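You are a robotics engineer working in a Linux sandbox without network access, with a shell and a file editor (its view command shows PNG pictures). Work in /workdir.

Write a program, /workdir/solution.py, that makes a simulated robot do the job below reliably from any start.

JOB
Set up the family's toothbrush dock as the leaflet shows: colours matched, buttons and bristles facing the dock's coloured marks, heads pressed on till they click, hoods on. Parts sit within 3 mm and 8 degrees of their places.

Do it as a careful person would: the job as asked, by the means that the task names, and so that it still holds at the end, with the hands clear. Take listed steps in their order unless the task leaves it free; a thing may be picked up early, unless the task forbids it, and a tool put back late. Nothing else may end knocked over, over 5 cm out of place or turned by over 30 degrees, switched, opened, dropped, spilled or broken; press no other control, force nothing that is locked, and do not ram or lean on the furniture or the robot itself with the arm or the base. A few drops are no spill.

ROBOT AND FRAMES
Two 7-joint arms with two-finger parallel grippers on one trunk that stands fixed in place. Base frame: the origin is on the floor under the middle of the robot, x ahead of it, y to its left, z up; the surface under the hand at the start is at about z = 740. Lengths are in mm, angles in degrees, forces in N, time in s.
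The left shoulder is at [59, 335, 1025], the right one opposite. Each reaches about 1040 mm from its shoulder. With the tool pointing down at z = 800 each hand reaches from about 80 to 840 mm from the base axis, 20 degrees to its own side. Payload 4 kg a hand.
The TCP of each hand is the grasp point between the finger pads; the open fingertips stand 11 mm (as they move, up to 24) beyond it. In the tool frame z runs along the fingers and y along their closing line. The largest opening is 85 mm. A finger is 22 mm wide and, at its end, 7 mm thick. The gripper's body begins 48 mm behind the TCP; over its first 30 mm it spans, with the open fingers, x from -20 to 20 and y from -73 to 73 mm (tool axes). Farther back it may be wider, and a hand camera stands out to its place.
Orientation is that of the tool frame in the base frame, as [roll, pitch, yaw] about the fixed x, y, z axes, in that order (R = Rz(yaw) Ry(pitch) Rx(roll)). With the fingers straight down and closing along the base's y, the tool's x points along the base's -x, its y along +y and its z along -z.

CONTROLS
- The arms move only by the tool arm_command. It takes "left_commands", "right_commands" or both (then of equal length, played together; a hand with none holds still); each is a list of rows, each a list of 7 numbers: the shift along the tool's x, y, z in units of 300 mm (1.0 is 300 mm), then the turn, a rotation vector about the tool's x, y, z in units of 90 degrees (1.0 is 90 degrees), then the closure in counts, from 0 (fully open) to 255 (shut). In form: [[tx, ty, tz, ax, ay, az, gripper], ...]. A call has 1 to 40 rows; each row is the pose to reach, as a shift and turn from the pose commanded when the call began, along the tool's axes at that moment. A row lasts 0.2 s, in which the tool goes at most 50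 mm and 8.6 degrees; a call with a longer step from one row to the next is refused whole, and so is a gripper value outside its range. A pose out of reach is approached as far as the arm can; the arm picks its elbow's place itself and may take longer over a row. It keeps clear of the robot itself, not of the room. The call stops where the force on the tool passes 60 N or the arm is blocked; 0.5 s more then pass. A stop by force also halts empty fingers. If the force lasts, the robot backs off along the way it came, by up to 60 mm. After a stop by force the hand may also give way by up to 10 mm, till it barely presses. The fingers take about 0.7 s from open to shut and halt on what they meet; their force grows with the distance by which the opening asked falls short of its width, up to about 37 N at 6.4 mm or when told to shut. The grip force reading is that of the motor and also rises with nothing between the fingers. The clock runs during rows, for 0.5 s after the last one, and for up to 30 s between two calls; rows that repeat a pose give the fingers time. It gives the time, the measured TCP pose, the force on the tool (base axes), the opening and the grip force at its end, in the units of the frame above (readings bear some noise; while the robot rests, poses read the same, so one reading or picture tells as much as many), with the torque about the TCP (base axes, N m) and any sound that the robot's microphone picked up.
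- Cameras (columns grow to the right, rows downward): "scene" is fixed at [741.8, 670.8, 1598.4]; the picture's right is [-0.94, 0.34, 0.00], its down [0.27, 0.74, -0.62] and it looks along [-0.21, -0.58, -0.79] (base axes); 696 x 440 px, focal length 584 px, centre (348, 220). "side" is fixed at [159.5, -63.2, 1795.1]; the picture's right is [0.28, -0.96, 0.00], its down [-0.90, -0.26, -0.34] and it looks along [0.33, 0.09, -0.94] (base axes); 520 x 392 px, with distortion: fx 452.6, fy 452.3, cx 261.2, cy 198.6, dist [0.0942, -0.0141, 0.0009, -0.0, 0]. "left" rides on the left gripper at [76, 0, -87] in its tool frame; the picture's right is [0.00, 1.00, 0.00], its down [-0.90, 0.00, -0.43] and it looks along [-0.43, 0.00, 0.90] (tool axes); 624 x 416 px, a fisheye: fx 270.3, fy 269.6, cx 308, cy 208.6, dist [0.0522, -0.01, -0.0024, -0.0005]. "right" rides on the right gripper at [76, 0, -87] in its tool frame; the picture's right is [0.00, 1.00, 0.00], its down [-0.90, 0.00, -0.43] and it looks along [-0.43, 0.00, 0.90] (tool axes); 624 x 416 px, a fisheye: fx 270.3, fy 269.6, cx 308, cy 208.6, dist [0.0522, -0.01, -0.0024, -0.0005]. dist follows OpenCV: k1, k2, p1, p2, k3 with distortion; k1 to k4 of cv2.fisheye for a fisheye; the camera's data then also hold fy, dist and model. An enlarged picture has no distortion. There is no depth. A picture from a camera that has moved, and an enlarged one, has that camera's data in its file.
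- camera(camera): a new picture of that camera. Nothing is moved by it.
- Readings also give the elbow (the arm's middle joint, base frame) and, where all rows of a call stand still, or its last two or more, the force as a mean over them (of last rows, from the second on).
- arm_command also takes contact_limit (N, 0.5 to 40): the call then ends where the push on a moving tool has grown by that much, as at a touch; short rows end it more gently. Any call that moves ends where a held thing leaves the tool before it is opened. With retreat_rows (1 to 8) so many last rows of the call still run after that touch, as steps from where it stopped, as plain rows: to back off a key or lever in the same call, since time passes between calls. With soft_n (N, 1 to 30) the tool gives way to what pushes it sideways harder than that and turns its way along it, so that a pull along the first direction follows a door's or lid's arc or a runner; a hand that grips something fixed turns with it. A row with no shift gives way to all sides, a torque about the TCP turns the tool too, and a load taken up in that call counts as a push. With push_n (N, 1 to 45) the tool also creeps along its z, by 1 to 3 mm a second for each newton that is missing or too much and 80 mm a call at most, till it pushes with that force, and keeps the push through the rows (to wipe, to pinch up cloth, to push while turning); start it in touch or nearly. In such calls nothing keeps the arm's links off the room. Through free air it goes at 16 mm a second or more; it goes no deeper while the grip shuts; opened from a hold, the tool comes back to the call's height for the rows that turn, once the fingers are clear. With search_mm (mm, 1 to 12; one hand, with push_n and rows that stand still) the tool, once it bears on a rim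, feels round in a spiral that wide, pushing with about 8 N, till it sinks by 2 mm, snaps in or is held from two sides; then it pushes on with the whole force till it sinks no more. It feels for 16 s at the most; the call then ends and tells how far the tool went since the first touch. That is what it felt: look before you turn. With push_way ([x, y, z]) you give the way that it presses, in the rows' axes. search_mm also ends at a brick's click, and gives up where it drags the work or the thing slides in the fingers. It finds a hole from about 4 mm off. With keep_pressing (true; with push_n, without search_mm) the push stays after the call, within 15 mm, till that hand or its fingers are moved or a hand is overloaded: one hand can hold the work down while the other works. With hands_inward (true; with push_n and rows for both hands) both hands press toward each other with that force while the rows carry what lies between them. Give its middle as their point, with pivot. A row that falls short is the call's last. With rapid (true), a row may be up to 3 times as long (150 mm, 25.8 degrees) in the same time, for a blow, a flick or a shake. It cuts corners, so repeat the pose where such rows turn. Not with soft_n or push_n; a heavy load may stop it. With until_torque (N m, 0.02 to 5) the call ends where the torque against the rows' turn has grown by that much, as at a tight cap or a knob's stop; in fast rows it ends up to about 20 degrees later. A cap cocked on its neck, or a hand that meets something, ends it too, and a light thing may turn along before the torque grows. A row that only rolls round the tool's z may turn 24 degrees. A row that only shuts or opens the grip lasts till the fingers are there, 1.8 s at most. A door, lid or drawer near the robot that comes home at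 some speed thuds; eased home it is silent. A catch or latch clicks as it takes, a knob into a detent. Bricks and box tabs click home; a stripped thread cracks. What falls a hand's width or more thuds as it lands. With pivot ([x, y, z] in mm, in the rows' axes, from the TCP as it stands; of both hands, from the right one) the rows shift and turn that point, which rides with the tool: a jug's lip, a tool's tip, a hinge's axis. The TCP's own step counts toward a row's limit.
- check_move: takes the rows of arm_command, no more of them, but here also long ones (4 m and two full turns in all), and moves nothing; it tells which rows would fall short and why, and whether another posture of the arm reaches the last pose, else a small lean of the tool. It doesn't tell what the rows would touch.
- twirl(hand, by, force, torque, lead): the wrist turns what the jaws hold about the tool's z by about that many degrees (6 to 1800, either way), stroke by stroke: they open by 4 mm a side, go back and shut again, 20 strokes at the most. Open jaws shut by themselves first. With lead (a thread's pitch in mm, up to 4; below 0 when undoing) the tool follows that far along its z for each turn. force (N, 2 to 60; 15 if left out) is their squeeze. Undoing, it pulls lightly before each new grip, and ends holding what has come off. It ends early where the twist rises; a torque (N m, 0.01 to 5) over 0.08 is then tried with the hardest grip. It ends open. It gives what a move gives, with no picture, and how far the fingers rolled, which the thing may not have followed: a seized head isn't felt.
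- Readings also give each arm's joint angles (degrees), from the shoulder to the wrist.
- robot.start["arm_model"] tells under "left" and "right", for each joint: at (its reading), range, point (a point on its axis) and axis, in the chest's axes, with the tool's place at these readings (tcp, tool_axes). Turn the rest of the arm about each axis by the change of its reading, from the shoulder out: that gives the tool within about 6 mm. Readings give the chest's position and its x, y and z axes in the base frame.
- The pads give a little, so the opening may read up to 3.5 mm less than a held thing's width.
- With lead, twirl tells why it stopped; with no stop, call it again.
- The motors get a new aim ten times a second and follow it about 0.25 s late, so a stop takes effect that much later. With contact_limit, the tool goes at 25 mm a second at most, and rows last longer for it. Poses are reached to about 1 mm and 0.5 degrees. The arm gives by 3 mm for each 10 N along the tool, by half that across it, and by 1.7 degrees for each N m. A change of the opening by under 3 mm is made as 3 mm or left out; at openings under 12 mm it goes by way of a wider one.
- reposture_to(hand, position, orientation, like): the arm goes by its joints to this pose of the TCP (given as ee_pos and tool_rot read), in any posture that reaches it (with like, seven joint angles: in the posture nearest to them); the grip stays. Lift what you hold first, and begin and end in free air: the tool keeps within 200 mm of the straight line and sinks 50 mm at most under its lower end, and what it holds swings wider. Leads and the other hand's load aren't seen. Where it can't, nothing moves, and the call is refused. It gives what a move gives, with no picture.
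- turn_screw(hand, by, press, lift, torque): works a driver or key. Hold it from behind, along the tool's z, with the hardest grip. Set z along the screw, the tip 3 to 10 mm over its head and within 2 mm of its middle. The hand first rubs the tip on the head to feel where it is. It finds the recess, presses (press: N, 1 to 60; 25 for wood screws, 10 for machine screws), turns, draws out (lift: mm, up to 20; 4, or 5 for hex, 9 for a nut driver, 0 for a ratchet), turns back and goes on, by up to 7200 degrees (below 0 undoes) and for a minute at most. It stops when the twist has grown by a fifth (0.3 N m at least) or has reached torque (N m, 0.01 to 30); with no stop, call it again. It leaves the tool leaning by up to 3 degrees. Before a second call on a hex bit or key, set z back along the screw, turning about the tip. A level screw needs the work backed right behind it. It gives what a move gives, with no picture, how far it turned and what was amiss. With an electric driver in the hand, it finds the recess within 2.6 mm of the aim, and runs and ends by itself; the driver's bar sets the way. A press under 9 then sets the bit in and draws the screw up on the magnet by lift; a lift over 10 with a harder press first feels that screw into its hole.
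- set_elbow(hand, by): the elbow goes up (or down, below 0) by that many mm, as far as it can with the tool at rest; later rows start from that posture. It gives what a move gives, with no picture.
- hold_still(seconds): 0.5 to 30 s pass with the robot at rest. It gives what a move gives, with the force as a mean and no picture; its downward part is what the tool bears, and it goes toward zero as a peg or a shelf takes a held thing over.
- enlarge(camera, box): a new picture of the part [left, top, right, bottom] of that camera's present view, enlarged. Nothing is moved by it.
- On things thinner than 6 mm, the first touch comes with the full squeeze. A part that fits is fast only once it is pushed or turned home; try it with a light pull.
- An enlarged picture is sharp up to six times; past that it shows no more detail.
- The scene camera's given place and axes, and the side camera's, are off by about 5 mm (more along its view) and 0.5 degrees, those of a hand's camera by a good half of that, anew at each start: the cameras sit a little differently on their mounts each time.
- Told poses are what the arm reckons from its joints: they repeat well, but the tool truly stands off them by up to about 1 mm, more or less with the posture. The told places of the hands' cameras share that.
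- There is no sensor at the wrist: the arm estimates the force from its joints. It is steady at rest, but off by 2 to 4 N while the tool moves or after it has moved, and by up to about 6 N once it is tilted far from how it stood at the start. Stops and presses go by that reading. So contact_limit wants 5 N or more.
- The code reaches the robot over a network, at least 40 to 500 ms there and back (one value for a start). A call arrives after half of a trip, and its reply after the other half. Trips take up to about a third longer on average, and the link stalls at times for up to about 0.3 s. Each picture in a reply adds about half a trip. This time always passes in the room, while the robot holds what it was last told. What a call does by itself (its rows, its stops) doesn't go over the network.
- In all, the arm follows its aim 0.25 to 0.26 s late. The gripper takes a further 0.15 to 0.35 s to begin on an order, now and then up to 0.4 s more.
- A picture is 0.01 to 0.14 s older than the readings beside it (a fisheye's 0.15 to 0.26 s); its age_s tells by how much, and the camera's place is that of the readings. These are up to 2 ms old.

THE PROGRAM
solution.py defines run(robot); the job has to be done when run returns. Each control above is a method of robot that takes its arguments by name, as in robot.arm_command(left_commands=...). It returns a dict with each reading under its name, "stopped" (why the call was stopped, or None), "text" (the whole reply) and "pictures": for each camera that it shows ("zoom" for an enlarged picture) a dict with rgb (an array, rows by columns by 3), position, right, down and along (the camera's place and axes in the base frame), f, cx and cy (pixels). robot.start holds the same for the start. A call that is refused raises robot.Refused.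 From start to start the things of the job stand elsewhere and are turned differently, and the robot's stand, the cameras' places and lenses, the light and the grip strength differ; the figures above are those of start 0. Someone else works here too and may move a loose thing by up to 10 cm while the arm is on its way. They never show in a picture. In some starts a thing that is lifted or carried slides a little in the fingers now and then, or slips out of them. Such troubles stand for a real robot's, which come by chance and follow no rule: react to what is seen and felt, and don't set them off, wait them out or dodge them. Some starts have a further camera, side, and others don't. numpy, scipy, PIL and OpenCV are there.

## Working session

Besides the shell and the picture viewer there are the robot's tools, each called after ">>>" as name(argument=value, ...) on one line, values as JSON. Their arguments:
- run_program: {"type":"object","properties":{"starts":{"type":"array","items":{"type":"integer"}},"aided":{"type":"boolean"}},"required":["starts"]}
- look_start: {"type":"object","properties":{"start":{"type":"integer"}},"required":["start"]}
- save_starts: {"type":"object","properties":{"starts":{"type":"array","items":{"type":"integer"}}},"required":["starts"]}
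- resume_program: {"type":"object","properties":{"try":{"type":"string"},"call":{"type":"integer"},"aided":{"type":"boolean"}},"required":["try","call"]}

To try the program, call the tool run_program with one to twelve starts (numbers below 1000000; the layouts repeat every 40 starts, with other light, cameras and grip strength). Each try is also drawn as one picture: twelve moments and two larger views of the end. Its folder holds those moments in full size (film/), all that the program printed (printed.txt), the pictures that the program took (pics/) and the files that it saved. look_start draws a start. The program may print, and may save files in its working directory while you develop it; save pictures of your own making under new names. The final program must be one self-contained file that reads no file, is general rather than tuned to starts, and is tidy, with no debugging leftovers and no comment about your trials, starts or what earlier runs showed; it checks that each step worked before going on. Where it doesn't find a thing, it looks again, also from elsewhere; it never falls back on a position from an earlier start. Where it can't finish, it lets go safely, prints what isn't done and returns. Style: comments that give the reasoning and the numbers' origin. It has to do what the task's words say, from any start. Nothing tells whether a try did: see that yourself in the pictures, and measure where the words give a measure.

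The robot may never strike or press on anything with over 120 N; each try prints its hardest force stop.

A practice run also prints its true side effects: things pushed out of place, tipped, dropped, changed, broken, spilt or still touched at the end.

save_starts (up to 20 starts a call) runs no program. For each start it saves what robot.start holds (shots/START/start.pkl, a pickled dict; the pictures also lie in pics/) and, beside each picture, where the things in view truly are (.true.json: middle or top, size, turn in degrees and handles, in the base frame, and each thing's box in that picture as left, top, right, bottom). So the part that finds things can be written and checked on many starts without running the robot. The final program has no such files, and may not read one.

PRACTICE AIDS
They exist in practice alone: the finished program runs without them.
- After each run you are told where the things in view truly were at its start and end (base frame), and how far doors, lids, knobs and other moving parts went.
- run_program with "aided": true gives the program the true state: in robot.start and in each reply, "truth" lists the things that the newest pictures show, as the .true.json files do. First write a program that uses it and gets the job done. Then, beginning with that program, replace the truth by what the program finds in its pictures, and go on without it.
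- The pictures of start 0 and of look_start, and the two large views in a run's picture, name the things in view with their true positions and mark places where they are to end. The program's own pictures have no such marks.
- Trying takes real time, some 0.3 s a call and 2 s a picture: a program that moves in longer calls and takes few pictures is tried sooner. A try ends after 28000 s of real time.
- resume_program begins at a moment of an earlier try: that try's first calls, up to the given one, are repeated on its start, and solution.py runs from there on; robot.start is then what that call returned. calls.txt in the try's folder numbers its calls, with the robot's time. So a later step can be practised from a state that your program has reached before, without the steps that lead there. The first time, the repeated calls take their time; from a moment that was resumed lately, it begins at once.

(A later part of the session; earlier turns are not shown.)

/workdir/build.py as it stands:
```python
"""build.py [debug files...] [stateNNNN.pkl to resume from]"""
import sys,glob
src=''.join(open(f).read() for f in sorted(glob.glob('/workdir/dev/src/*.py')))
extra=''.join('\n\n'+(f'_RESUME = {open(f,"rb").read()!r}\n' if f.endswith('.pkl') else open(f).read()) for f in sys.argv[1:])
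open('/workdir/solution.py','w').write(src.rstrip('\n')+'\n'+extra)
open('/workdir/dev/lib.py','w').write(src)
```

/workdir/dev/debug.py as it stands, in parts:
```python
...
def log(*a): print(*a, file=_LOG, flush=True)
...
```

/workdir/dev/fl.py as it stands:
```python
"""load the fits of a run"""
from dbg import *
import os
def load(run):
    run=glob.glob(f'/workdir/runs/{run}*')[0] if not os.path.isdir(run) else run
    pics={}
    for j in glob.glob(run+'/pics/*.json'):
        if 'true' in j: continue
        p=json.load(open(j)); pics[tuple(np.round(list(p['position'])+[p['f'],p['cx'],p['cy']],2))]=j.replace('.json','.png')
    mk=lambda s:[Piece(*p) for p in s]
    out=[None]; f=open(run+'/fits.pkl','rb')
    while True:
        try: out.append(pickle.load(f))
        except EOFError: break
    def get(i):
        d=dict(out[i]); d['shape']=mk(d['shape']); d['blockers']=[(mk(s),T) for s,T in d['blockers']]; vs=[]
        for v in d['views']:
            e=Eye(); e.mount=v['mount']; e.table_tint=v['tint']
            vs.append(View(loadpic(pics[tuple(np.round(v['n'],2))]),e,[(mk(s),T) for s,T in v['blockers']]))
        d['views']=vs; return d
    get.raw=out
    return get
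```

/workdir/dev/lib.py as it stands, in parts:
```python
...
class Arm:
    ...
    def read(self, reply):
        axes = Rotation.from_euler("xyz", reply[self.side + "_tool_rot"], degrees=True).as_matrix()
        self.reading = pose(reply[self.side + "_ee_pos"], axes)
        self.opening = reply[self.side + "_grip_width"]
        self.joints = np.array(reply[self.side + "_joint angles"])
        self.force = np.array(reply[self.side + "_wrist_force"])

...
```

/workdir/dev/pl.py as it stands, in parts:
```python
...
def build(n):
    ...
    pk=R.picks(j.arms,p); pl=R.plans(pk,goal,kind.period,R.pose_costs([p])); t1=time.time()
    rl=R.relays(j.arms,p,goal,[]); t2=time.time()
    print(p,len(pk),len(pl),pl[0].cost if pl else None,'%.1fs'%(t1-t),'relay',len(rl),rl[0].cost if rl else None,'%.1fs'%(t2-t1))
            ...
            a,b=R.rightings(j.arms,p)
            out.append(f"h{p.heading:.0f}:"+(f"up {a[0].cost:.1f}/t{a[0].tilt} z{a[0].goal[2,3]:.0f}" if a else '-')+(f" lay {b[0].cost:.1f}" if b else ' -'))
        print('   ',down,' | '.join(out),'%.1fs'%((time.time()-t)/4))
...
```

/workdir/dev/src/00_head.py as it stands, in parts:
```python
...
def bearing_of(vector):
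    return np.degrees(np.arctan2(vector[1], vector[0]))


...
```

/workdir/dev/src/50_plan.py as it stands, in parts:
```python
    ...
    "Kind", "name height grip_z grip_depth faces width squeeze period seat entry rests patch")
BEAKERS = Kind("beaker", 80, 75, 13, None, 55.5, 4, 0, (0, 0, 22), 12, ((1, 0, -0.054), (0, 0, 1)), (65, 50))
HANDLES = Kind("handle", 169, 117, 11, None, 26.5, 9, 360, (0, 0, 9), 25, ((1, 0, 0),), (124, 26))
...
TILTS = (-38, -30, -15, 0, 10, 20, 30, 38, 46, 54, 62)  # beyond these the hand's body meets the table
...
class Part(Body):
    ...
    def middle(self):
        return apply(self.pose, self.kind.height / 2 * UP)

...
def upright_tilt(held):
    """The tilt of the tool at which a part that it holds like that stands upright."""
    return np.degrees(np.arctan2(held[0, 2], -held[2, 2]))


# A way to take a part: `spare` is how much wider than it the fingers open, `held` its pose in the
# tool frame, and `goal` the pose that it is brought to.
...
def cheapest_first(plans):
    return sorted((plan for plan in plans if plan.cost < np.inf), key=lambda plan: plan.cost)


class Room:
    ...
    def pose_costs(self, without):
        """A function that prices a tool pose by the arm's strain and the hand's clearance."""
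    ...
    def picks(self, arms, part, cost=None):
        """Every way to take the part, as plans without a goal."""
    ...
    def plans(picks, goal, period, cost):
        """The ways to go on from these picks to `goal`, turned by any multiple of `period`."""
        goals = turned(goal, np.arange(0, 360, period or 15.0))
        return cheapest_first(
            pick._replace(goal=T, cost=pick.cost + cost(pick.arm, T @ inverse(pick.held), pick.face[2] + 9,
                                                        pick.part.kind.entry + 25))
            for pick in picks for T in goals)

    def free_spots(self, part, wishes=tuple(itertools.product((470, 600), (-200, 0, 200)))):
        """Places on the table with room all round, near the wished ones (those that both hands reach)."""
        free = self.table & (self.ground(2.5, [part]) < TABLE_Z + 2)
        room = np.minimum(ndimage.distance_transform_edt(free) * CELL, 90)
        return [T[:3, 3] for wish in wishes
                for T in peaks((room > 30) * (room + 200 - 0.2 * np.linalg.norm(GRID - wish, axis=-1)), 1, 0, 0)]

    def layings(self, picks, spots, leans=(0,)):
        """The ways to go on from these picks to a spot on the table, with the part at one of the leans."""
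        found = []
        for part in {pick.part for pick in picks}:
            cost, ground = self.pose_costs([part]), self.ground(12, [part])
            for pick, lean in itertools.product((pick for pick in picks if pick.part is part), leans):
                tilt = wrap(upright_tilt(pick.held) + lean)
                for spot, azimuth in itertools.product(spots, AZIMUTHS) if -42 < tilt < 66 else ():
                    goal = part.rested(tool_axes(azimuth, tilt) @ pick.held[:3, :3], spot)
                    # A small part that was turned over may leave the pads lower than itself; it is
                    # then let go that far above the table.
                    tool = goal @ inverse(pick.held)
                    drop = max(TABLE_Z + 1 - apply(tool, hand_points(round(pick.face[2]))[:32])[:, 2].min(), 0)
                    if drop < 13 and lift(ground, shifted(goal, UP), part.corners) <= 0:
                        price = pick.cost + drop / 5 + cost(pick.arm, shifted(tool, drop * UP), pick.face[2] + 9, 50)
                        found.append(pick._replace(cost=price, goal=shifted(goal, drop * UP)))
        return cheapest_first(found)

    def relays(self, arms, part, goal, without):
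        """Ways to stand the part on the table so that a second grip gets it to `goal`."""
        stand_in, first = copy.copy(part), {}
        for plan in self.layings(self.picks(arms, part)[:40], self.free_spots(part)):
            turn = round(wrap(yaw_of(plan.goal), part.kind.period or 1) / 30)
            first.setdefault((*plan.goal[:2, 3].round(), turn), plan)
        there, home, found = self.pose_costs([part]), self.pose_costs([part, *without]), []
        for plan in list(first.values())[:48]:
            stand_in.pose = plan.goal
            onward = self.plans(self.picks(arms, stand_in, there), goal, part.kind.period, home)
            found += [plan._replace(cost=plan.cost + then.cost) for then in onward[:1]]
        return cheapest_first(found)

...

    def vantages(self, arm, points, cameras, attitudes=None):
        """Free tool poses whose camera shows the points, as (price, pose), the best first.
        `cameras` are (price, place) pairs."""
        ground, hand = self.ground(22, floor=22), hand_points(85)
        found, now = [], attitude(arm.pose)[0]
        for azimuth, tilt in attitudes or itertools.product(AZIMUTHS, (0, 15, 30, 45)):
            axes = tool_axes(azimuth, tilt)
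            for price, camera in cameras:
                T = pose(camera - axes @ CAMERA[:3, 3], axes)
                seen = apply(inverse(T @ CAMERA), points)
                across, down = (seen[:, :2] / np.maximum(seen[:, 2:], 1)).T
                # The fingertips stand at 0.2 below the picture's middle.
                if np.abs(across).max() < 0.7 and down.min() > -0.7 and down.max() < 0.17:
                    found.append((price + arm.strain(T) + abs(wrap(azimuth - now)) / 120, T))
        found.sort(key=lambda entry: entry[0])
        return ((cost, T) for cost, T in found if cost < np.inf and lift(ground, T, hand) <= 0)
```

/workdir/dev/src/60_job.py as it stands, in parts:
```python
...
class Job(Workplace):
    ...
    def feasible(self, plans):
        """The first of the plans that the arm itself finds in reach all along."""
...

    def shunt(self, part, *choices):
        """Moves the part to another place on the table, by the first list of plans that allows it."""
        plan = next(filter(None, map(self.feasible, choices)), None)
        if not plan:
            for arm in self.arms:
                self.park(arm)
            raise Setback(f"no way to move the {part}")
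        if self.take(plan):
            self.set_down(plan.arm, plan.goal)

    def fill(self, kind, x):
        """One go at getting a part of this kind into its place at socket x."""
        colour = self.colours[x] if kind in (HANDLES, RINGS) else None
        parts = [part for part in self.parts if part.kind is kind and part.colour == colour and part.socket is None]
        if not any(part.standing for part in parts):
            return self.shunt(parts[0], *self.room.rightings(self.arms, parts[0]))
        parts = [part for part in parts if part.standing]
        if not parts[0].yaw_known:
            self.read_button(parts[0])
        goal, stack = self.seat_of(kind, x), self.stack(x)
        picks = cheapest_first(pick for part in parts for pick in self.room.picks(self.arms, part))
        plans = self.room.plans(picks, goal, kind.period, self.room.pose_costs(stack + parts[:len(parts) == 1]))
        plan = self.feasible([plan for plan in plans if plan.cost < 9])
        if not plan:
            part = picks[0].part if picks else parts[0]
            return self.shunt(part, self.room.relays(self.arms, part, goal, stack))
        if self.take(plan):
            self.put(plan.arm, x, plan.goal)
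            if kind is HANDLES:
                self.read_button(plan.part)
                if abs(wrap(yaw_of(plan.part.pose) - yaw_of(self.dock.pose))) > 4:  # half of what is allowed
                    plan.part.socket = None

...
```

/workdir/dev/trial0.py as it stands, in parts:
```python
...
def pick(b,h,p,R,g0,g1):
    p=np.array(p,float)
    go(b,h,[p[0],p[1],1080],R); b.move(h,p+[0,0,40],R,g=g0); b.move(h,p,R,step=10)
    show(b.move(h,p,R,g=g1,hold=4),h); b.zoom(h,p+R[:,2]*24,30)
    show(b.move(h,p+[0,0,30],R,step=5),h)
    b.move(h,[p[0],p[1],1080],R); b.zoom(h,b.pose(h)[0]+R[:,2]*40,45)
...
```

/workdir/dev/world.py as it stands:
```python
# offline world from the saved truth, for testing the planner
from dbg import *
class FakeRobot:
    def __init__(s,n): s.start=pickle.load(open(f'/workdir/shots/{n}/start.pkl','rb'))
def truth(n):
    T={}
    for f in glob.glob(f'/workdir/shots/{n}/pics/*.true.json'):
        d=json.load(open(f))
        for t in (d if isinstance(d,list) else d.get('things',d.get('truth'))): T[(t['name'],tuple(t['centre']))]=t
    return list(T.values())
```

```bash
cd /workdir && python3 - <<'E'
p='dev/src/50_plan.py'; s=open(p).read()
a=s.index('    def relays('); b=s.index('    def vantages(')
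s=s[:a]+'''    def relays(self, arms, part, leans, onward):
        """Ways to set the part down at one of the leans so that a second grip can go on with it.
        `onward` gives the ways that go on from a list of picks."""
        stand_in, first = copy.copy(part), {}
        for plan in self.layings(self.picks(arms, part)[:40], self.free_spots(part), leans):
            stand_in.pose = plan.goal
            turn = round(stand_in.heading / 30) if part.kind.period or stand_in.lying else 0
            first.setdefault((*stand_in.middle[:2].round(), turn), plan)
        there, found = self.pose_costs([part]), []
        for plan in list(first.values())[:48]:
            stand_in.pose = plan.goal
            found += [plan._replace(cost=plan.cost + then.cost) for then in onward(self.picks(arms, stand_in, there))[:1]]
        return cheapest_first(found)

    def rightings(self, arms, part):
        """Yields the ways to stand a fallen part up, then the ways to lay it so that it can be."""
        yield self.layings(self.picks(arms, part), self.free_spots(part, [part.middle[:2]]) + self.free_spots(part))
        yield self.relays(arms, part, (-90, 90), lambda picks: [pick for pick in picks if usable(upright_tilt(pick.held))])

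'''+s[b:]
s=s.replace("if -42 < tilt < 66 else ():","if usable(tilt) else ():")
s=s.replace('''# A way to take a part:''','''def usable(tilt):
    return TILTS[0] - 4 < tilt < TILTS[-1] + 4


# A way to take a part:''')
open(p,'w').write(s)
p='dev/src/60_job.py'; s=open(p).read()
s=s.replace("def shunt(self, part, *choices):","def shunt(self, part, choices):")
s=s.replace("self.shunt(parts[0], *self.room.rightings(self.arms, parts[0]))","self.shunt(parts[0], self.room.rightings(self.arms, parts[0]))")
s=s.replace('''        plans = self.room.plans(picks, goal, kind.period, self.room.pose_costs(stack + parts[:len(parts) == 1]))
        plan = self.feasible([plan for plan in plans if plan.cost < 9])
''','''        onward = functools.partial(self.room.plans, goal=goal, period=kind.period,
                                   cost=self.room.pose_costs(stack + (parts if len(parts) == 1 else [])))
        plan = self.feasible([plan for plan in onward(picks) if plan.cost < 9])
''')
s=s.replace("self.shunt(part, self.room.relays(self.arms, part, goal, stack))","self.shunt(part, [self.room.relays(self.arms, part, [0], onward)])")
open(p,'w').write(s)
s=open('dev/pl.py').read()
s=s.replace("R.relays(j.arms,p,goal,[])","R.relays(j.arms,p,[0],functools.partial(R.plans,goal=goal,period=kind.period,cost=R.pose_costs([p])))")
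s=s.replace("""f" lay {b[0].cost:.1f}" """,'''f" lay {b[0].cost:.1f} h{bearing_of(b[0].goal[:,2]):.0f}" ''')
open('dev/pl.py','w').write(s)
E
python3 build.py dev/debug.py; cd dev && python3 pl.py 1
```

```text
beaker 159 2906 0.0 0.7s relay 6 0.0 3.4s
    (1, 0, -0.054) h0:up 4.0/t-30 z740 lay 3.9 h-60 | h90:up 3.6/t46 z740 lay 2.4 h-150 | h180:- lay 4.0 h-150 | h-90:- lay 2.6 h-150 2.1s
    (0, 0, 1) h180:- - | h-90:- - | h-0:- - | h90:- - 0.7s
teal handle 178 0 None 0.3s relay 48 0.0 4.3s
    (1, 0, 0) h0:- lay 2.8 h75 | h90:up 3.6/t54 z740 lay 2.1 h-150 | h180:- lay 2.7 h-150 | h-90:- lay 2.1 h-150 1.9s
teal collar ring 306 3123 0.0 0.6s relay 6 0.0 3.8s
    (1, 0, 0) h0:up 6.1/t-38 z751 lay 2.7 h-45 | h90:- lay 2.6 h-45 | h180:up 6.7/t-30 z752 lay 2.7 h-75 | h-90:up 5.8/t-30 z752 lay 2.6 h-75 3.2s
head 32 23 1.2782334292353545 0.2s relay 48 0.3574171992203078 4.5s
    (0, 1, 0.07) h90:up 3.8/t54 z740 lay 2.5 h-150 | h180:- lay 3.3 h60 | h-90:- lay 3.1 h60 | h-0:up 5.2/t-30 z740 lay 3.0 h75 2.6s
    (0, -1, -0.1) h-90:- lay 2.5 h75 | h-0:up 5.0/t-30 z740 lay 4.0 h-60 | h90:up 1.7/t46 z740 lay 2.3 h-150 | h180:- lay 3.4 h75 2.7s
    (1, -0.15, 0.015) h-9:up 6.1/t-30 z740 lay 6.1 h-60 | h81:up 3.7/t54 z740 lay 4.5 h75 | h171:- lay 5.6 h60 | h-99:- lay 4.8 h75 2.9s
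    (-1, -0.15, 0.015) h-171:- lay 5.1 h75 | h-81:- lay 4.9 h60 | h9:up 6.1/t-30 z740 lay 6.0 h-60 | h99:up 5.1/t-30 z740 lay 4.4 h-150 2.6s
hood 48 37 0.16000000000000003 0.1s relay 48 0.0 4.3s
    (1, 0, 0) h0:- lay 3.2 h-30 | h90:- lay 3.2 h-30 | h180:up 4.4/t-30 z740 lay 2.6 h165 | h-90:up 3.3/t54 z740 lay 3.0 h-150 2.8s
    (0, 1, 0) h90:- lay 3.2 h-45 | h180:up 4.4/t-30 z740 lay 2.6 h165 | h-90:up 3.3/t54 z740 lay 2.6 h165 | h-0:- lay 3.2 h-45 2.7s
    (0, 0, 1) h180:- lay 6.6 h90 | h-90:- lay 7.9 h90 | h-0:- lay 6.6 h90 | h90:- lay 7.9 h90 1.8s
```

```bash
cd /workdir && sed -i 's/12, ((1, 0, -0.054), (0, 0, 1)), (65, 50))/12, ((1, 0, -0.054),), (65, 50))/' dev/src/50_plan.py && python3 build.py dev/debug.py && cat > lg <<'E'
#!/bin/bash
# lg RUN [from-pattern] [n] : brief log
f=$(ls -d /workdir/runs/$1* | head -1)/log.txt
if [ -z "$2" ]; then grep -E "^(FILL|FIND|!!|END|Trace|[A-Za-z]*Error)|FOUND|SETDOWN|HEARD|STOP.*left the" $f | grep -v "^FILL" | cut -c1-150
else sed -n "/$2/,\$p" $f | head -${3:-40} | cut -c1-${4:-175}; fi
E
chmod +x lg
```

```text
(no output)
```

>>> run_program(starts=[0,1], aided=true)

```text
start 0: the program ran to its end; ended at 1110 s after 507 calls; force stops 0; side effects: none; picture: runs/014_start0/film.png
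truly, at the start (base frame, mm): toothbrush dock middle [569.0, 56.0, 757.0], turned -90.0 degrees; rinsing beaker middle [606.0, -204.0, 780.0], turned -8.0 degrees; teal toothbrush handle middle [608.0, 408.0, 825.0], turned -39.0 degrees; teal collar ring middle [430.0, 80.0, 744.0], turned 89.0 degrees; bristle hood middle [697.0, 112.0, 754.0], turned 159.0 degrees; pink toothbrush handle middle [473.0, 458.0, 825.0], turned -162.0 degrees; pink collar ring middle [431.0, 399.0, 744.0], turned 122.0 degrees; bristle hood middle [376.0, 62.0, 754.0], turned -71.0 degrees; yellow toothbrush handle middle [481.0, 201.0, 825.0], turned -47.0 degrees; yellow collar ring middle [426.0, 188.0, 744.0], turned 1.0 degrees; bristle hood middle [474.0, 23.0, 754.0], turned 162.0 degrees; red toothbrush handle middle [528.0, 354.0, 825.0], turned -134.0 degrees; red collar ring middle [455.0, -33.0, 744.0], turned 20.0 degrees; bristle hood middle [403.0, 120.0, 754.0], turned 55.0 degrees; toothbrush head middle [490.0, -211.0, 793.0], turned -109.0 degrees; toothbrush head middle [474.0, -258.0, 793.0], turned -109.0 degrees
truly, at the end (base frame, mm): toothbrush dock middle [569.0, 56.0, 757.0], turned -90.0 degrees; rinsing beaker middle [570.0, -63.0, 802.0], turned -99.0 degrees; teal toothbrush handle middle [570.0, 191.0, 833.0], turned -86.0 degrees; teal collar ring middle [570.0, 190.0, 893.0], turned -16.0 degrees; bristle hood middle [566.0, 130.0, 961.0], turned 92.0 degrees; pink toothbrush handle middle [570.0, 130.0, 833.0], turned -90.0 degrees; pink collar ring middle [570.0, 130.0, 893.0], turned 32.0 degrees; bristle hood middle [566.0, 191.0, 961.0], turned -92.0 degrees; yellow toothbrush handle middle [570.0, 71.0, 833.0], turned -87.0 degrees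; yellow collar ring middle [570.0, 71.0, 893.0], turned -88.0 degrees; bristle hood middle [564.0, 11.0, 961.0], turned -89.0 degrees; red toothbrush handle middle [569.0, 11.0, 833.0], turned -93.0 degrees; red collar ring middle [568.0, 11.0, 893.0], turned -70.0 degrees; bristle hood middle [566.0, 70.0, 961.0], turned -90.0 degrees; toothbrush head middle [567.0, 191.0, 935.0], turned -91.0 degrees; toothbrush head middle [567.0, 130.0, 935.0], turned -90.0 degrees
Setback: the teal handle slipped out of the fingers.

start 1: the program ran to its end; ended at 1239 s after 697 calls; force stops 0; side effects: dock hood3 is still touched; picture: runs/014_start1/film.png
truly, at the start (base frame, mm): toothbrush dock middle [636.0, -258.0, 757.0], turned 82.0 degrees; rinsing beaker middle [465.0, -502.0, 780.0], turned -174.0 degrees; teal toothbrush handle middle [684.0, 327.0, 825.0], turned -52.0 degrees; teal collar ring middle [467.0, 129.0, 744.0], turned -80.0 degrees; bristle hood middle [591.0, 73.0, 754.0], turned -60.0 degrees; pink toothbrush handle middle [426.0, 325.0, 825.0], turned -136.0 degrees; pink collar ring middle [342.0, -101.0, 744.0], turned 64.0 degrees; bristle hood middle [533.0, 117.0, 754.0], turned -8.0 degrees; yellow toothbrush handle middle [683.0, 133.0, 825.0], turned -6.0 degrees; yellow collar ring middle [601.0, -2.0, 744.0], turned 16.0 degrees; bristle hood middle [552.0, 6.0, 754.0], turned -96.0 degrees; red toothbrush handle middle [459.0, 260.0, 825.0], turned -80.0 degrees; red collar ring middle [529.0, -130.0, 744.0], turned -154.0 degrees; bristle hood middle [415.0, -155.0, 754.0], turned 63.0 degrees; toothbrush head middle [504.0, -274.0, 793.0], turned -98.0 degrees; toothbrush head middle [497.0, -324.0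, 793.0], turned -98.0 degrees
truly, at the end (base frame, mm): toothbrush dock middle [636.0, -258.0, 757.0], turned 82.0 degrees; rinsing beaker middle [653.0, -140.0, 802.0], turned 88.0 degrees; teal toothbrush handle middle [682.0, -395.0, 812.0], turned 85.0 degrees; teal collar ring middle [737.0, -397.0, 836.0], turned 7.0 degrees; bristle hood middle [631.0, -332.0, 961.0], turned -97.0 degrees; pink toothbrush handle middle [625.0, -332.0, 833.0], turned 79.0 degrees; pink collar ring middle [625.0, -332.0, 893.0], turned -170.0 degrees; bristle hood middle [647.0, -215.0, 961.0], turned -98.0 degrees; yellow toothbrush handle middle [634.0, -272.0, 833.0], turned 80.0 degrees; yellow collar ring middle [634.0, -273.0, 893.0], turned 97.0 degrees; bristle hood middle [639.0, -273.0, 961.0], turned -98.0 degrees; red toothbrush handle middle [643.0, -213.0, 833.0], turned 82.0 degrees; red collar ring middle [643.0, -213.0, 893.0], turned 46.0 degrees; bristle hood middle [399.0, -480.0, 1008.0], turned 0.0 degrees; toothbrush head middle [775.0, -399.0, 852.0], turned 84.0 degrees; toothbrush head middle [628.0, -332.0, 935.0], turned 83.0 degrees
Setback: the dock isn't where it was.
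Setback: the dock isn't where it was.
Setback: the dock isn't where it was.
Setback: the dock isn't where it was.
```

```bash
cd /workdir
./lg 014_start0; ./lg 014_start1; ./lg 014_start0 "slipped" 1; grep -n -B3 -A45 "slipped" runs/014_start0/log.txt | cut -c1-170 | grep -v "look_from"
```

```text
      #164 l take (603.8 412.1 903.4 az-42 t20) e[ 0.5 -0.   0.2] w17.6 F[-0.6  1.   1.4] J[-19  34  -2  92 -23  47  75] STOP  4 (left hand): the held
!! SETBACK the teal handle slipped out of the fingers call 164
FIND teal handle (608.6 408.4 770.6 y-42.2 l0.2) call 164 real 272
  FOUND teal handle lost=False (607.0 408.0 740.2 y-2.1 l0.1)
      #319 r press (576.7 14.9 969.9 az-1 t12) e[ 5.6  1.6 26.3] w12.1 F[-2.1 -2.9 31.4] J[ 34  38  -6  67  11  64 -43] HEARD snap
      #345 r press (565.5 69.8 978.0 az90 t21) e[ 1.2  1.9 15.3] w14.7 F[-4.  -0.1 28.6] J[  8  51 -54  62  25  67  40] HEARD snap
      #373 r press (565.1 129.7 978.7 az89 t31) e[-0.   2.1 14.8] w14.7 F[-4.5  0.4 28.4] J[  5  59 -70  63  38  61  32] HEARD snap
      #404 r press (564.7 188.2 978.1 az90 t32) e[ 0.4  0.9 15. ] w15.2 F[-6.3  0.3 28. ] J[ 13  64 -74  54  46  65  28] HEARD snap
END calls 507 real 966
  SETDOWN (449.0 0.0 740.0 y-45.0 l0.0) call 147
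  SETDOWN (701.0 0.0 740.0 y45.0 l0.0) call 183
  SETDOWN (449.0 0.0 740.0 y15.0 l0.0) call 232
  SETDOWN (701.0 0.0 740.0 y105.0 l0.0) call 268
      #416 r press (647.9 -218.2 977.2 az82 t21) e[ 1.8 -0.2 14.9] w15.1 F[-1.9 -0.7 29. ] J[  8  40  15  66 -32  76  95] HEARD snap
      #439 r press (639.0 -277.1 973.1 az82 t21) e[ 1.3 -0.7 11. ] w15.1 F[-2.2  1.  25.3] J[  4  40  20  68 -34  78 103] HEARD snap
      #462 r press (630.7 -334.7 977.7 az83 t10) e[ 1.5 -0.7 14.8] w15.1 F[-1.6 -0.3 29.5] J[  4  38  20  66 -22  78  99] HEARD snap
      #484 r press (623.5 -391.6 977.8 az-99 t20) e[ 2.7 -0.8 14.7] w14.8 F[-0.5  0.2  1.5] J[ 32  53  68  64 -28  84 -76] STOP  10 (right hand): the 
!! SETBACK the dock isn't where it was call 606
  SETDOWN (592.9 -495.4 740.2 y76.6 l1.7) call 606
FIND <<run_path>.Body object at 0x7faa58be70e0> (635.8 -258.2 740.5 y81.5 l0.0) call 613 real 1078
  FOUND <<run_path>.Body object at 0x7faa58be70e0> lost=False (635.6 -258.4 740.0 y81.6 l0.0)
!! SETBACK the dock isn't where it was call 636
  SETDOWN (623.0 -498.0 740.0 y75.0 l0.0) call 636
FIND <<run_path>.Body object at 0x7faa58be70e0> (635.6 -258.4 740.0 y81.6 l0.0) call 643 real 1135
  FOUND <<run_path>.Body object at 0x7faa58be70e0> lost=False (635.4 -258.1 740.0 y81.6 l0.0)
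!! SETBACK the dock isn't where it was call 666
  SETDOWN (623.0 -498.0 740.0 y75.0 l0.0) call 666
FIND <<run_path>.Body object at 0x7faa58be70e0> (635.4 -258.1 740.0 y81.6 l0.0) call 673 real 1192
  FOUND <<run_path>.Body object at 0x7faa58be70e0> lost=False (635.7 -258.0 740.0 y81.6 l0.0)
!! SETBACK the dock isn't where it was call 696
END calls 697 real 1241
!! SETBACK the teal handle slipped out of the fingers call 164
158-    fit42 measure (607.9 408.0 740.7 y-42.2 l0.0)>(607.5 408.3 740.1 y-40.6 l0.1) s=0.83
159-      #163 l grip (603.4 412.3 873.3 az-42 t20) e w25.5 F[-1.1 -0.7  2. ] J[-20  36  -2  94 -24  43  77]
160-      #164 l take (603.8 412.1 903.4 az-42 t20) e[ 0.5 -0.   0.2] w17.6 F[-0.6  1.   1.4] J[-19  34  -2  92 -23  47  75] STOP  4 (left hand): the held thing left the 
161:!! SETBACK the teal handle slipped out of the fingers call 164
162-FIND teal handle (608.6 408.4 770.6 y-42.2 l0.2) call 164 real 272
166-  suspects [[608.0, 411.0, 740.0], [581.0, 414.0, 740.0]] lost: ['teal handle']
170-    fit43 identify (607.2 407.7 740.0 y0.0 l0.0)>(607.0 408.0 740.2 y-2.1 l0.1) s=0.83
171-    fit44 identify (573.3 526.1 753.5 y-74.0 l90.0)>(573.5 526.5 754.7 y-74.2 l90.7) s=0.14
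172-    fit45 identify (617.8 359.7 753.5 y104.0 l90.0)>(618.3 363.4 754.2 y104.9 l90.0) s=0.07
173-  FOUND teal handle lost=False (607.0 408.0 740.2 y-2.1 l0.1)
174-FILL handle -135.0 call 183 real 304
176-    fit46 measure (606.2 408.0 740.2 y-2.1 l0.1)>(605.7 407.7 740.7 y-4.2 l0.2) s=0.90
177-    fit47 read_button (605.7 407.7 740.7 y-38.1 l0.0)>(605.7 407.6 741.0 y-41.2 l0.1) s=0.88
178-  TAKE teal handle (605.7 407.6 741.0 y-41.2 l0.0) left face [ 0.   0.  26.5] tilt 20 spare 16 cost 0.0 goal (569.2 190.4 749.3 y-90.1 l0.0)
179-      #189 l take (601.9 411.5 918.4 az-41 t20) e[ 0.5  0.1 -0.1] w42.0 F[0.2 0.8 1.5] J[-14  32   8  91 -28  50  78]
180-    fit48 measure (607.1 407.6 741.0 y-41.2 l0.0)>(607.2 407.6 740.8 y-37.7 l0.1) s=0.88
181-      #191 l take (602.6 411.2 934.9 az-41 t20) e[-0.3 -0.1  0.4] w42.0 F[-1.4  0.4 -0.8] J[-12  31  10  90 -29  53  77]
182-      #192 l take (602.9 411.0 873.1 az-41 t20) e[-0.  -0.3 -0.2] w42.0 F[-0.1 -0.1  1.2] J[-14  36   7  94 -32  44  82]
183-    fit49 measure (607.6 407.6 740.8 y-41.2 l0.0)>(607.2 407.7 740.2 y-37.5 l0.1) s=0.88
184-      #194 l grip (603.2 411.0 873.5 az-41 t20) e w25.5 F[ 0.  -0.1  1.3] J[-14  36   7  94 -32  44  82]
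185-        truth teal handle [607 408 855] y-37 t0
186-      #195 l take (602.9 411.5 903.9 az-41 t20) e[-0.2  0.4  0.6] w25.5 F[-0.6  1.7 -0.6] J[-13  33   8  92 -30  48  79]
187-  PUT call 195
188-        truth teal handle [569 191 884] y-86 t0
189-      #197 l carry_to_dock (568.5 195.9 933.3 az-90 t20) e[-0.7  0.3 -0.8] w25.5 F[-0.7 -0.2  1.3] J[  1  34  -4  85 -21  62  96]
190-    fit50 measure_socket (568.9 55.0 740.3 y-90.1 l0.0)>(569.1 55.3 740.3 y-90.1 l0.0) s=0.96
191-   seat (569.4 190.3 749.3 y-90.1 l0.0)
192-    fit51 measure_load (568.3 190.5 800.3 y-90.3 l0.0)>(568.8 190.6 800.2 y-90.2 l0.1) s=0.87
193-    fit52 measure_load (568.3 190.5 800.3 y-90.3 l0.0)>(568.7 190.6 800.0 y-89.3 l0.1) s=0.90
194-        truth teal handle [569 191 873] y-86 t0
195-      #200 l put (569.0 195.3 921.8 az-90 t20) e[-0.3 -0.2  0.5] w25.5 F[ 1.2 -0.1  0.9] J[  0  35  -4  86 -21  60  97]
196-        truth teal handle [570 191 865] y-86 t0
197-      #201 l put (569.6 195.1 913.7 az-90 t20) e[ 0.3 -0.4  0.4] w25.5 F[ 0.2  0.6 -0.5] J[  0  35  -4  86 -21  59  97]
198-        truth teal handle [570 191 834] y-86 t0
199-      #202 l put (569.5 195.3 882.2 az-90 t20) e[ 0.2 -0.2  1.9] w25.5 F[-1.  -0.1  4.1] J[  0  38  -5  88 -21  54  99]
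200-      #203 l grip (569.7 195.2 882.2 az-90 t20) e w35.6 F[-1.7  0.4  1.5] J[  0  38  -5  88 -21  54  99]
201-      #204 l let_go (569.5 195.6 926.0 az-90 t20) e[ 0.   0.2 -0.9] w35.6 F[0.5 0.2 1. ] J[  0  35  -5  85 -20  60  96]
203-    fit53 measure (568.6 189.5 749.3 y-90.1 l0.0)>(568.8 189.9 749.4 y-87.0 l0.0) s=0.87
204-    fit54 read_button (568.8 189.9 749.4 y-87.1 l0.0)>(568.8 189.9 749.5 y-86.5 l0.0) s=0.89
205-FILL collar ring 45.0 call 207 real 341
206-  TAKE red collar ring (453.8 -33.4 740.0 y0.0 l0.0) right face [120.    0.   17.2] tilt 10 spare 16 cost 0.0 goal (569.0 10.3 889.1 y-90.1 l0.0)
```

```bash
cd /workdir && grep -n -B9 -A5 "#319 " runs/014_start0/log.txt | cut -c1-200;  echo; grep -n -B12 -A6 "#484 " runs/014_start1/log.txt | cut -c1-220; grep -E "truth.*teal handle" runs/014_start1/log.txt | tail -3 | cut -c1-200; grep -n -B7 "#439 " runs/014_start1/log.txt | cut -c1-220
```

```text
335-   seat (568.4 11.4 897.4 y-90.1 l0.0)
336-    fit80 measure_load (568.8 -10.6 930.9 y-90.3 l0.3)>(569.0 -11.0 931.0 y-89.8 l0.9) s=0.74
337-    fit81 measure_load (568.8 -10.6 930.9 y-90.3 l0.3)>(569.0 -11.0 930.9 y-88.6 l1.2) s=0.77
338-      #315 r put (566.2 10.8 1011.7 az-0 t9) e[ 0.3 -0.2  0.5] w12.1 F[-2.7  0.6  3.1] J[ 34  38  -5  60   9  75 -40]
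339-      #316 r put (565.6 10.9 1003.7 az-1 t10) e[-0.3 -0.1  0.5] w12.1 F[-2.2  1.5  0.5] J[ 34  38  -5  62   9  73 -40]
340-      #317 r put (565.7 11.4 984.0 az-1 t10) e[-0.2  0.4  8.8] w12.1 F[-2.7  1.6  1.3] J[ 33  38  -6  64  10  70 -42] STOP  12 (right hand): the force on the tool changed by as much as was asked; 
341-        truth red ring [573  14 893] y-71 t2
342-      #318 r press (568.4 13.2 981.9 az-1 t11) e[ 1.2  1.7 22. ] w12.1 F[-1.7  0.3  0.3] J[ 33  38  -6  65  10  69 -42] STOP  10 (right hand): the force on the tool changed by as much as was asked
343-        truth red handle [573  13 834] y-94 t4; red ring [577  15 894] y-70 t4
344:      #319 r press (576.7 14.9 969.9 az-1 t12) e[ 5.6  1.6 26.3] w12.1 F[-2.1 -2.9 31.4] J[ 34  38  -6  67  11  64 -43] HEARD snap
345-      #320 r grip (577.1 15.0 969.4 az-1 t12) e w21.6 F[-1.  -0.9  1.6] J[ 34  39  -6  67  11  64 -43]
346-      #321 r let_go (572.7 13.6 977.5 az-1 t11) e[ -4.1  -1.3 -26. ] w21.6 F[-3.3 -0.9  1.4] J[ 34  39  -6  65  10  68 -42]
347-FILL head -15.0 call 321 real 564
348-  TAKE head (457.9 -306.4 756.0 y72.0 l0.0) right face [180.   -4.7  15.2] tilt 20 spare 16 cost 1.7 goal (569.2 70.3 898.3 y-90.1 l0.0)
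349-      #324 r take (464.4 -300.7 881.2 az-108 t20) e[-0.   0.9 -0.7] w30.8 F[-3.   2.6  0.4] J[  34   34   28  101    3   59 -120]

532-      #478 r measure_stack (604.2 -368.6 1011.8 az-99 t20) e[ 0.3  0.3 -0.2] w14.8 F[-0.2 -0.1 -0.5] J[ 36  49  69  65 -25  87 -77]
533-    fit104 measure_stack (616.5 -392.8 749.7 y81.5 l0.0)>(616.3 -392.9 749.4 y82.2 l0.2) s=0.75
534-   seat (615.7 -392.0 898.2 y81.5 l0.0)
535-    fit105 measure_load (599.0 -374.6 930.4 y81.4 l0.3)>(599.8 -374.7 930.4 y82.0 l0.9) s=0.76
536-    fit106 measure_load (599.0 -374.6 930.4 y81.4 l0.3)>(603.3 -355.9 937.7 y81.2 l16.8) s=0.76
537-        truth head [ 619 -392  969] y81 t0
538-      #481 r put (621.4 -387.4 1013.5 az-99 t20) e[ 0.2 -0.1 -0.2] w14.8 F[-0.2  0.4 -0.6] J[ 30  51  67  59 -26  90 -76]
539-        truth head [ 619 -392  962] y81 t0
540-      #482 r put (621.5 -387.5 1006.0 az-99 t20) e[ 0.3 -0.2  0.3] w14.8 F[-0.7 -0.1  0.6] J[ 31  51  67  60 -26  89 -76]
541-        truth head [ 619 -393  940] y81 t0
542-      #483 r put (621.3 -388.0 984.3 az-99 t20) e[ 0.1 -0.7  6.6] w14.8 F[ 0.2  0.3 11.2] J[ 31  52  66  63 -27  86 -76]
543-        truth teal ring [ 618 -395  893] y2 t1; head [ 621 -396  935] y81 t1
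544:      #484 r press (623.5 -391.6 977.8 az-99 t20) e[ 2.7 -0.8 14.7] w14.8 F[-0.5  0.2  1.5] J[ 32  53  68  64 -28  84 -76] STOP  10 (right hand): the force on the tool changed by as much as was asked; the commanded p
545-        truth head [ 619 -392  935] y81 t0
546-      #485 r grip (623.3 -391.4 977.9 az-99 t20) e w24.8 F[0.2 0.  0.7] J[ 32  53  68  64 -28  84 -76]
547-      #486 r let_go (622.9 -391.6 1005.1 az-99 t20) e[-0.5 -0.1 -0.2] w24.8 F[1.  0.6 0. ] J[ 31  51  68  61 -27  88 -76]
548-FILL hood 45.0 call 486 real 830
549-  TAKE hood (552.8 5.6 740.0 y75.0 l0.0) right face [270.    0.   17.5] tilt 20 spare 16 cost 0.0 goal (647.2 -214.4 947.5 y81.5 l0.0)
550-      #489 r take (546.7 7.5 818.4 az-15 t20) e[-0.1  0.3 -0.5] w32.8 F[ 0.4  1.2 -0.3] J[ 68  51  43  88 -25  40 -37]
        truth teal handle [ 617 -392  834] y84 t0
        truth teal handle [ 613 -391  858] y82 t3; teal ring [ 616 -392  918] y0 t3; head [ 620 -392  960] y79 t3
        truth teal handle [ 682 -395  812] y85 t65; teal ring [ 737 -397  836] y7 t65; head [ 775 -399  852] y84 t64
477-    fit94 measure_stack (633.5 -272.5 749.4 y81.5 l0.0)>(633.4 -272.3 749.0 y81.6 l0.1) s=0.78
478-   seat (633.0 -273.4 898.1 y81.5 l0.0)
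479-    fit95 measure_load (651.5 -290.7 930.0 y81.6 l0.4)>(652.0 -290.9 929.9 y80.9 l1.0) s=0.85
480-    fit96 measure_load (651.5 -290.7 930.0 y81.6 l0.4)>(648.3 -310.1 936.6 y82.2 l17.4) s=0.77
481-      #436 r put (637.5 -279.7 1012.7 az82 t20) e[0.4 0.3 0.1] w14.8 F[-0.5  1.   0.2] J[  5  39  22  62 -34  85  99]
482-      #437 r put (637.0 -280.1 1004.5 az82 t20) e[-0.1 -0.1 -0.1] w14.8 F[-1.9  0.7 -1.2] J[  5  39  21  64 -34  83 100]
483-      #438 r put (637.3 -279.3 984.1 az82 t21) e[0.2 0.7 7.5] w14.8 F[-0.7  0.1 10.1] J[  4  39  20  66 -34  80 102]
484:      #439 r press (639.0 -277.1 973.1 az82 t21) e[ 1.3 -0.7 11. ] w15.1 F[-2.2  1.  25.3] J[  4  40  20  68 -34  78 103] HEARD snap
```

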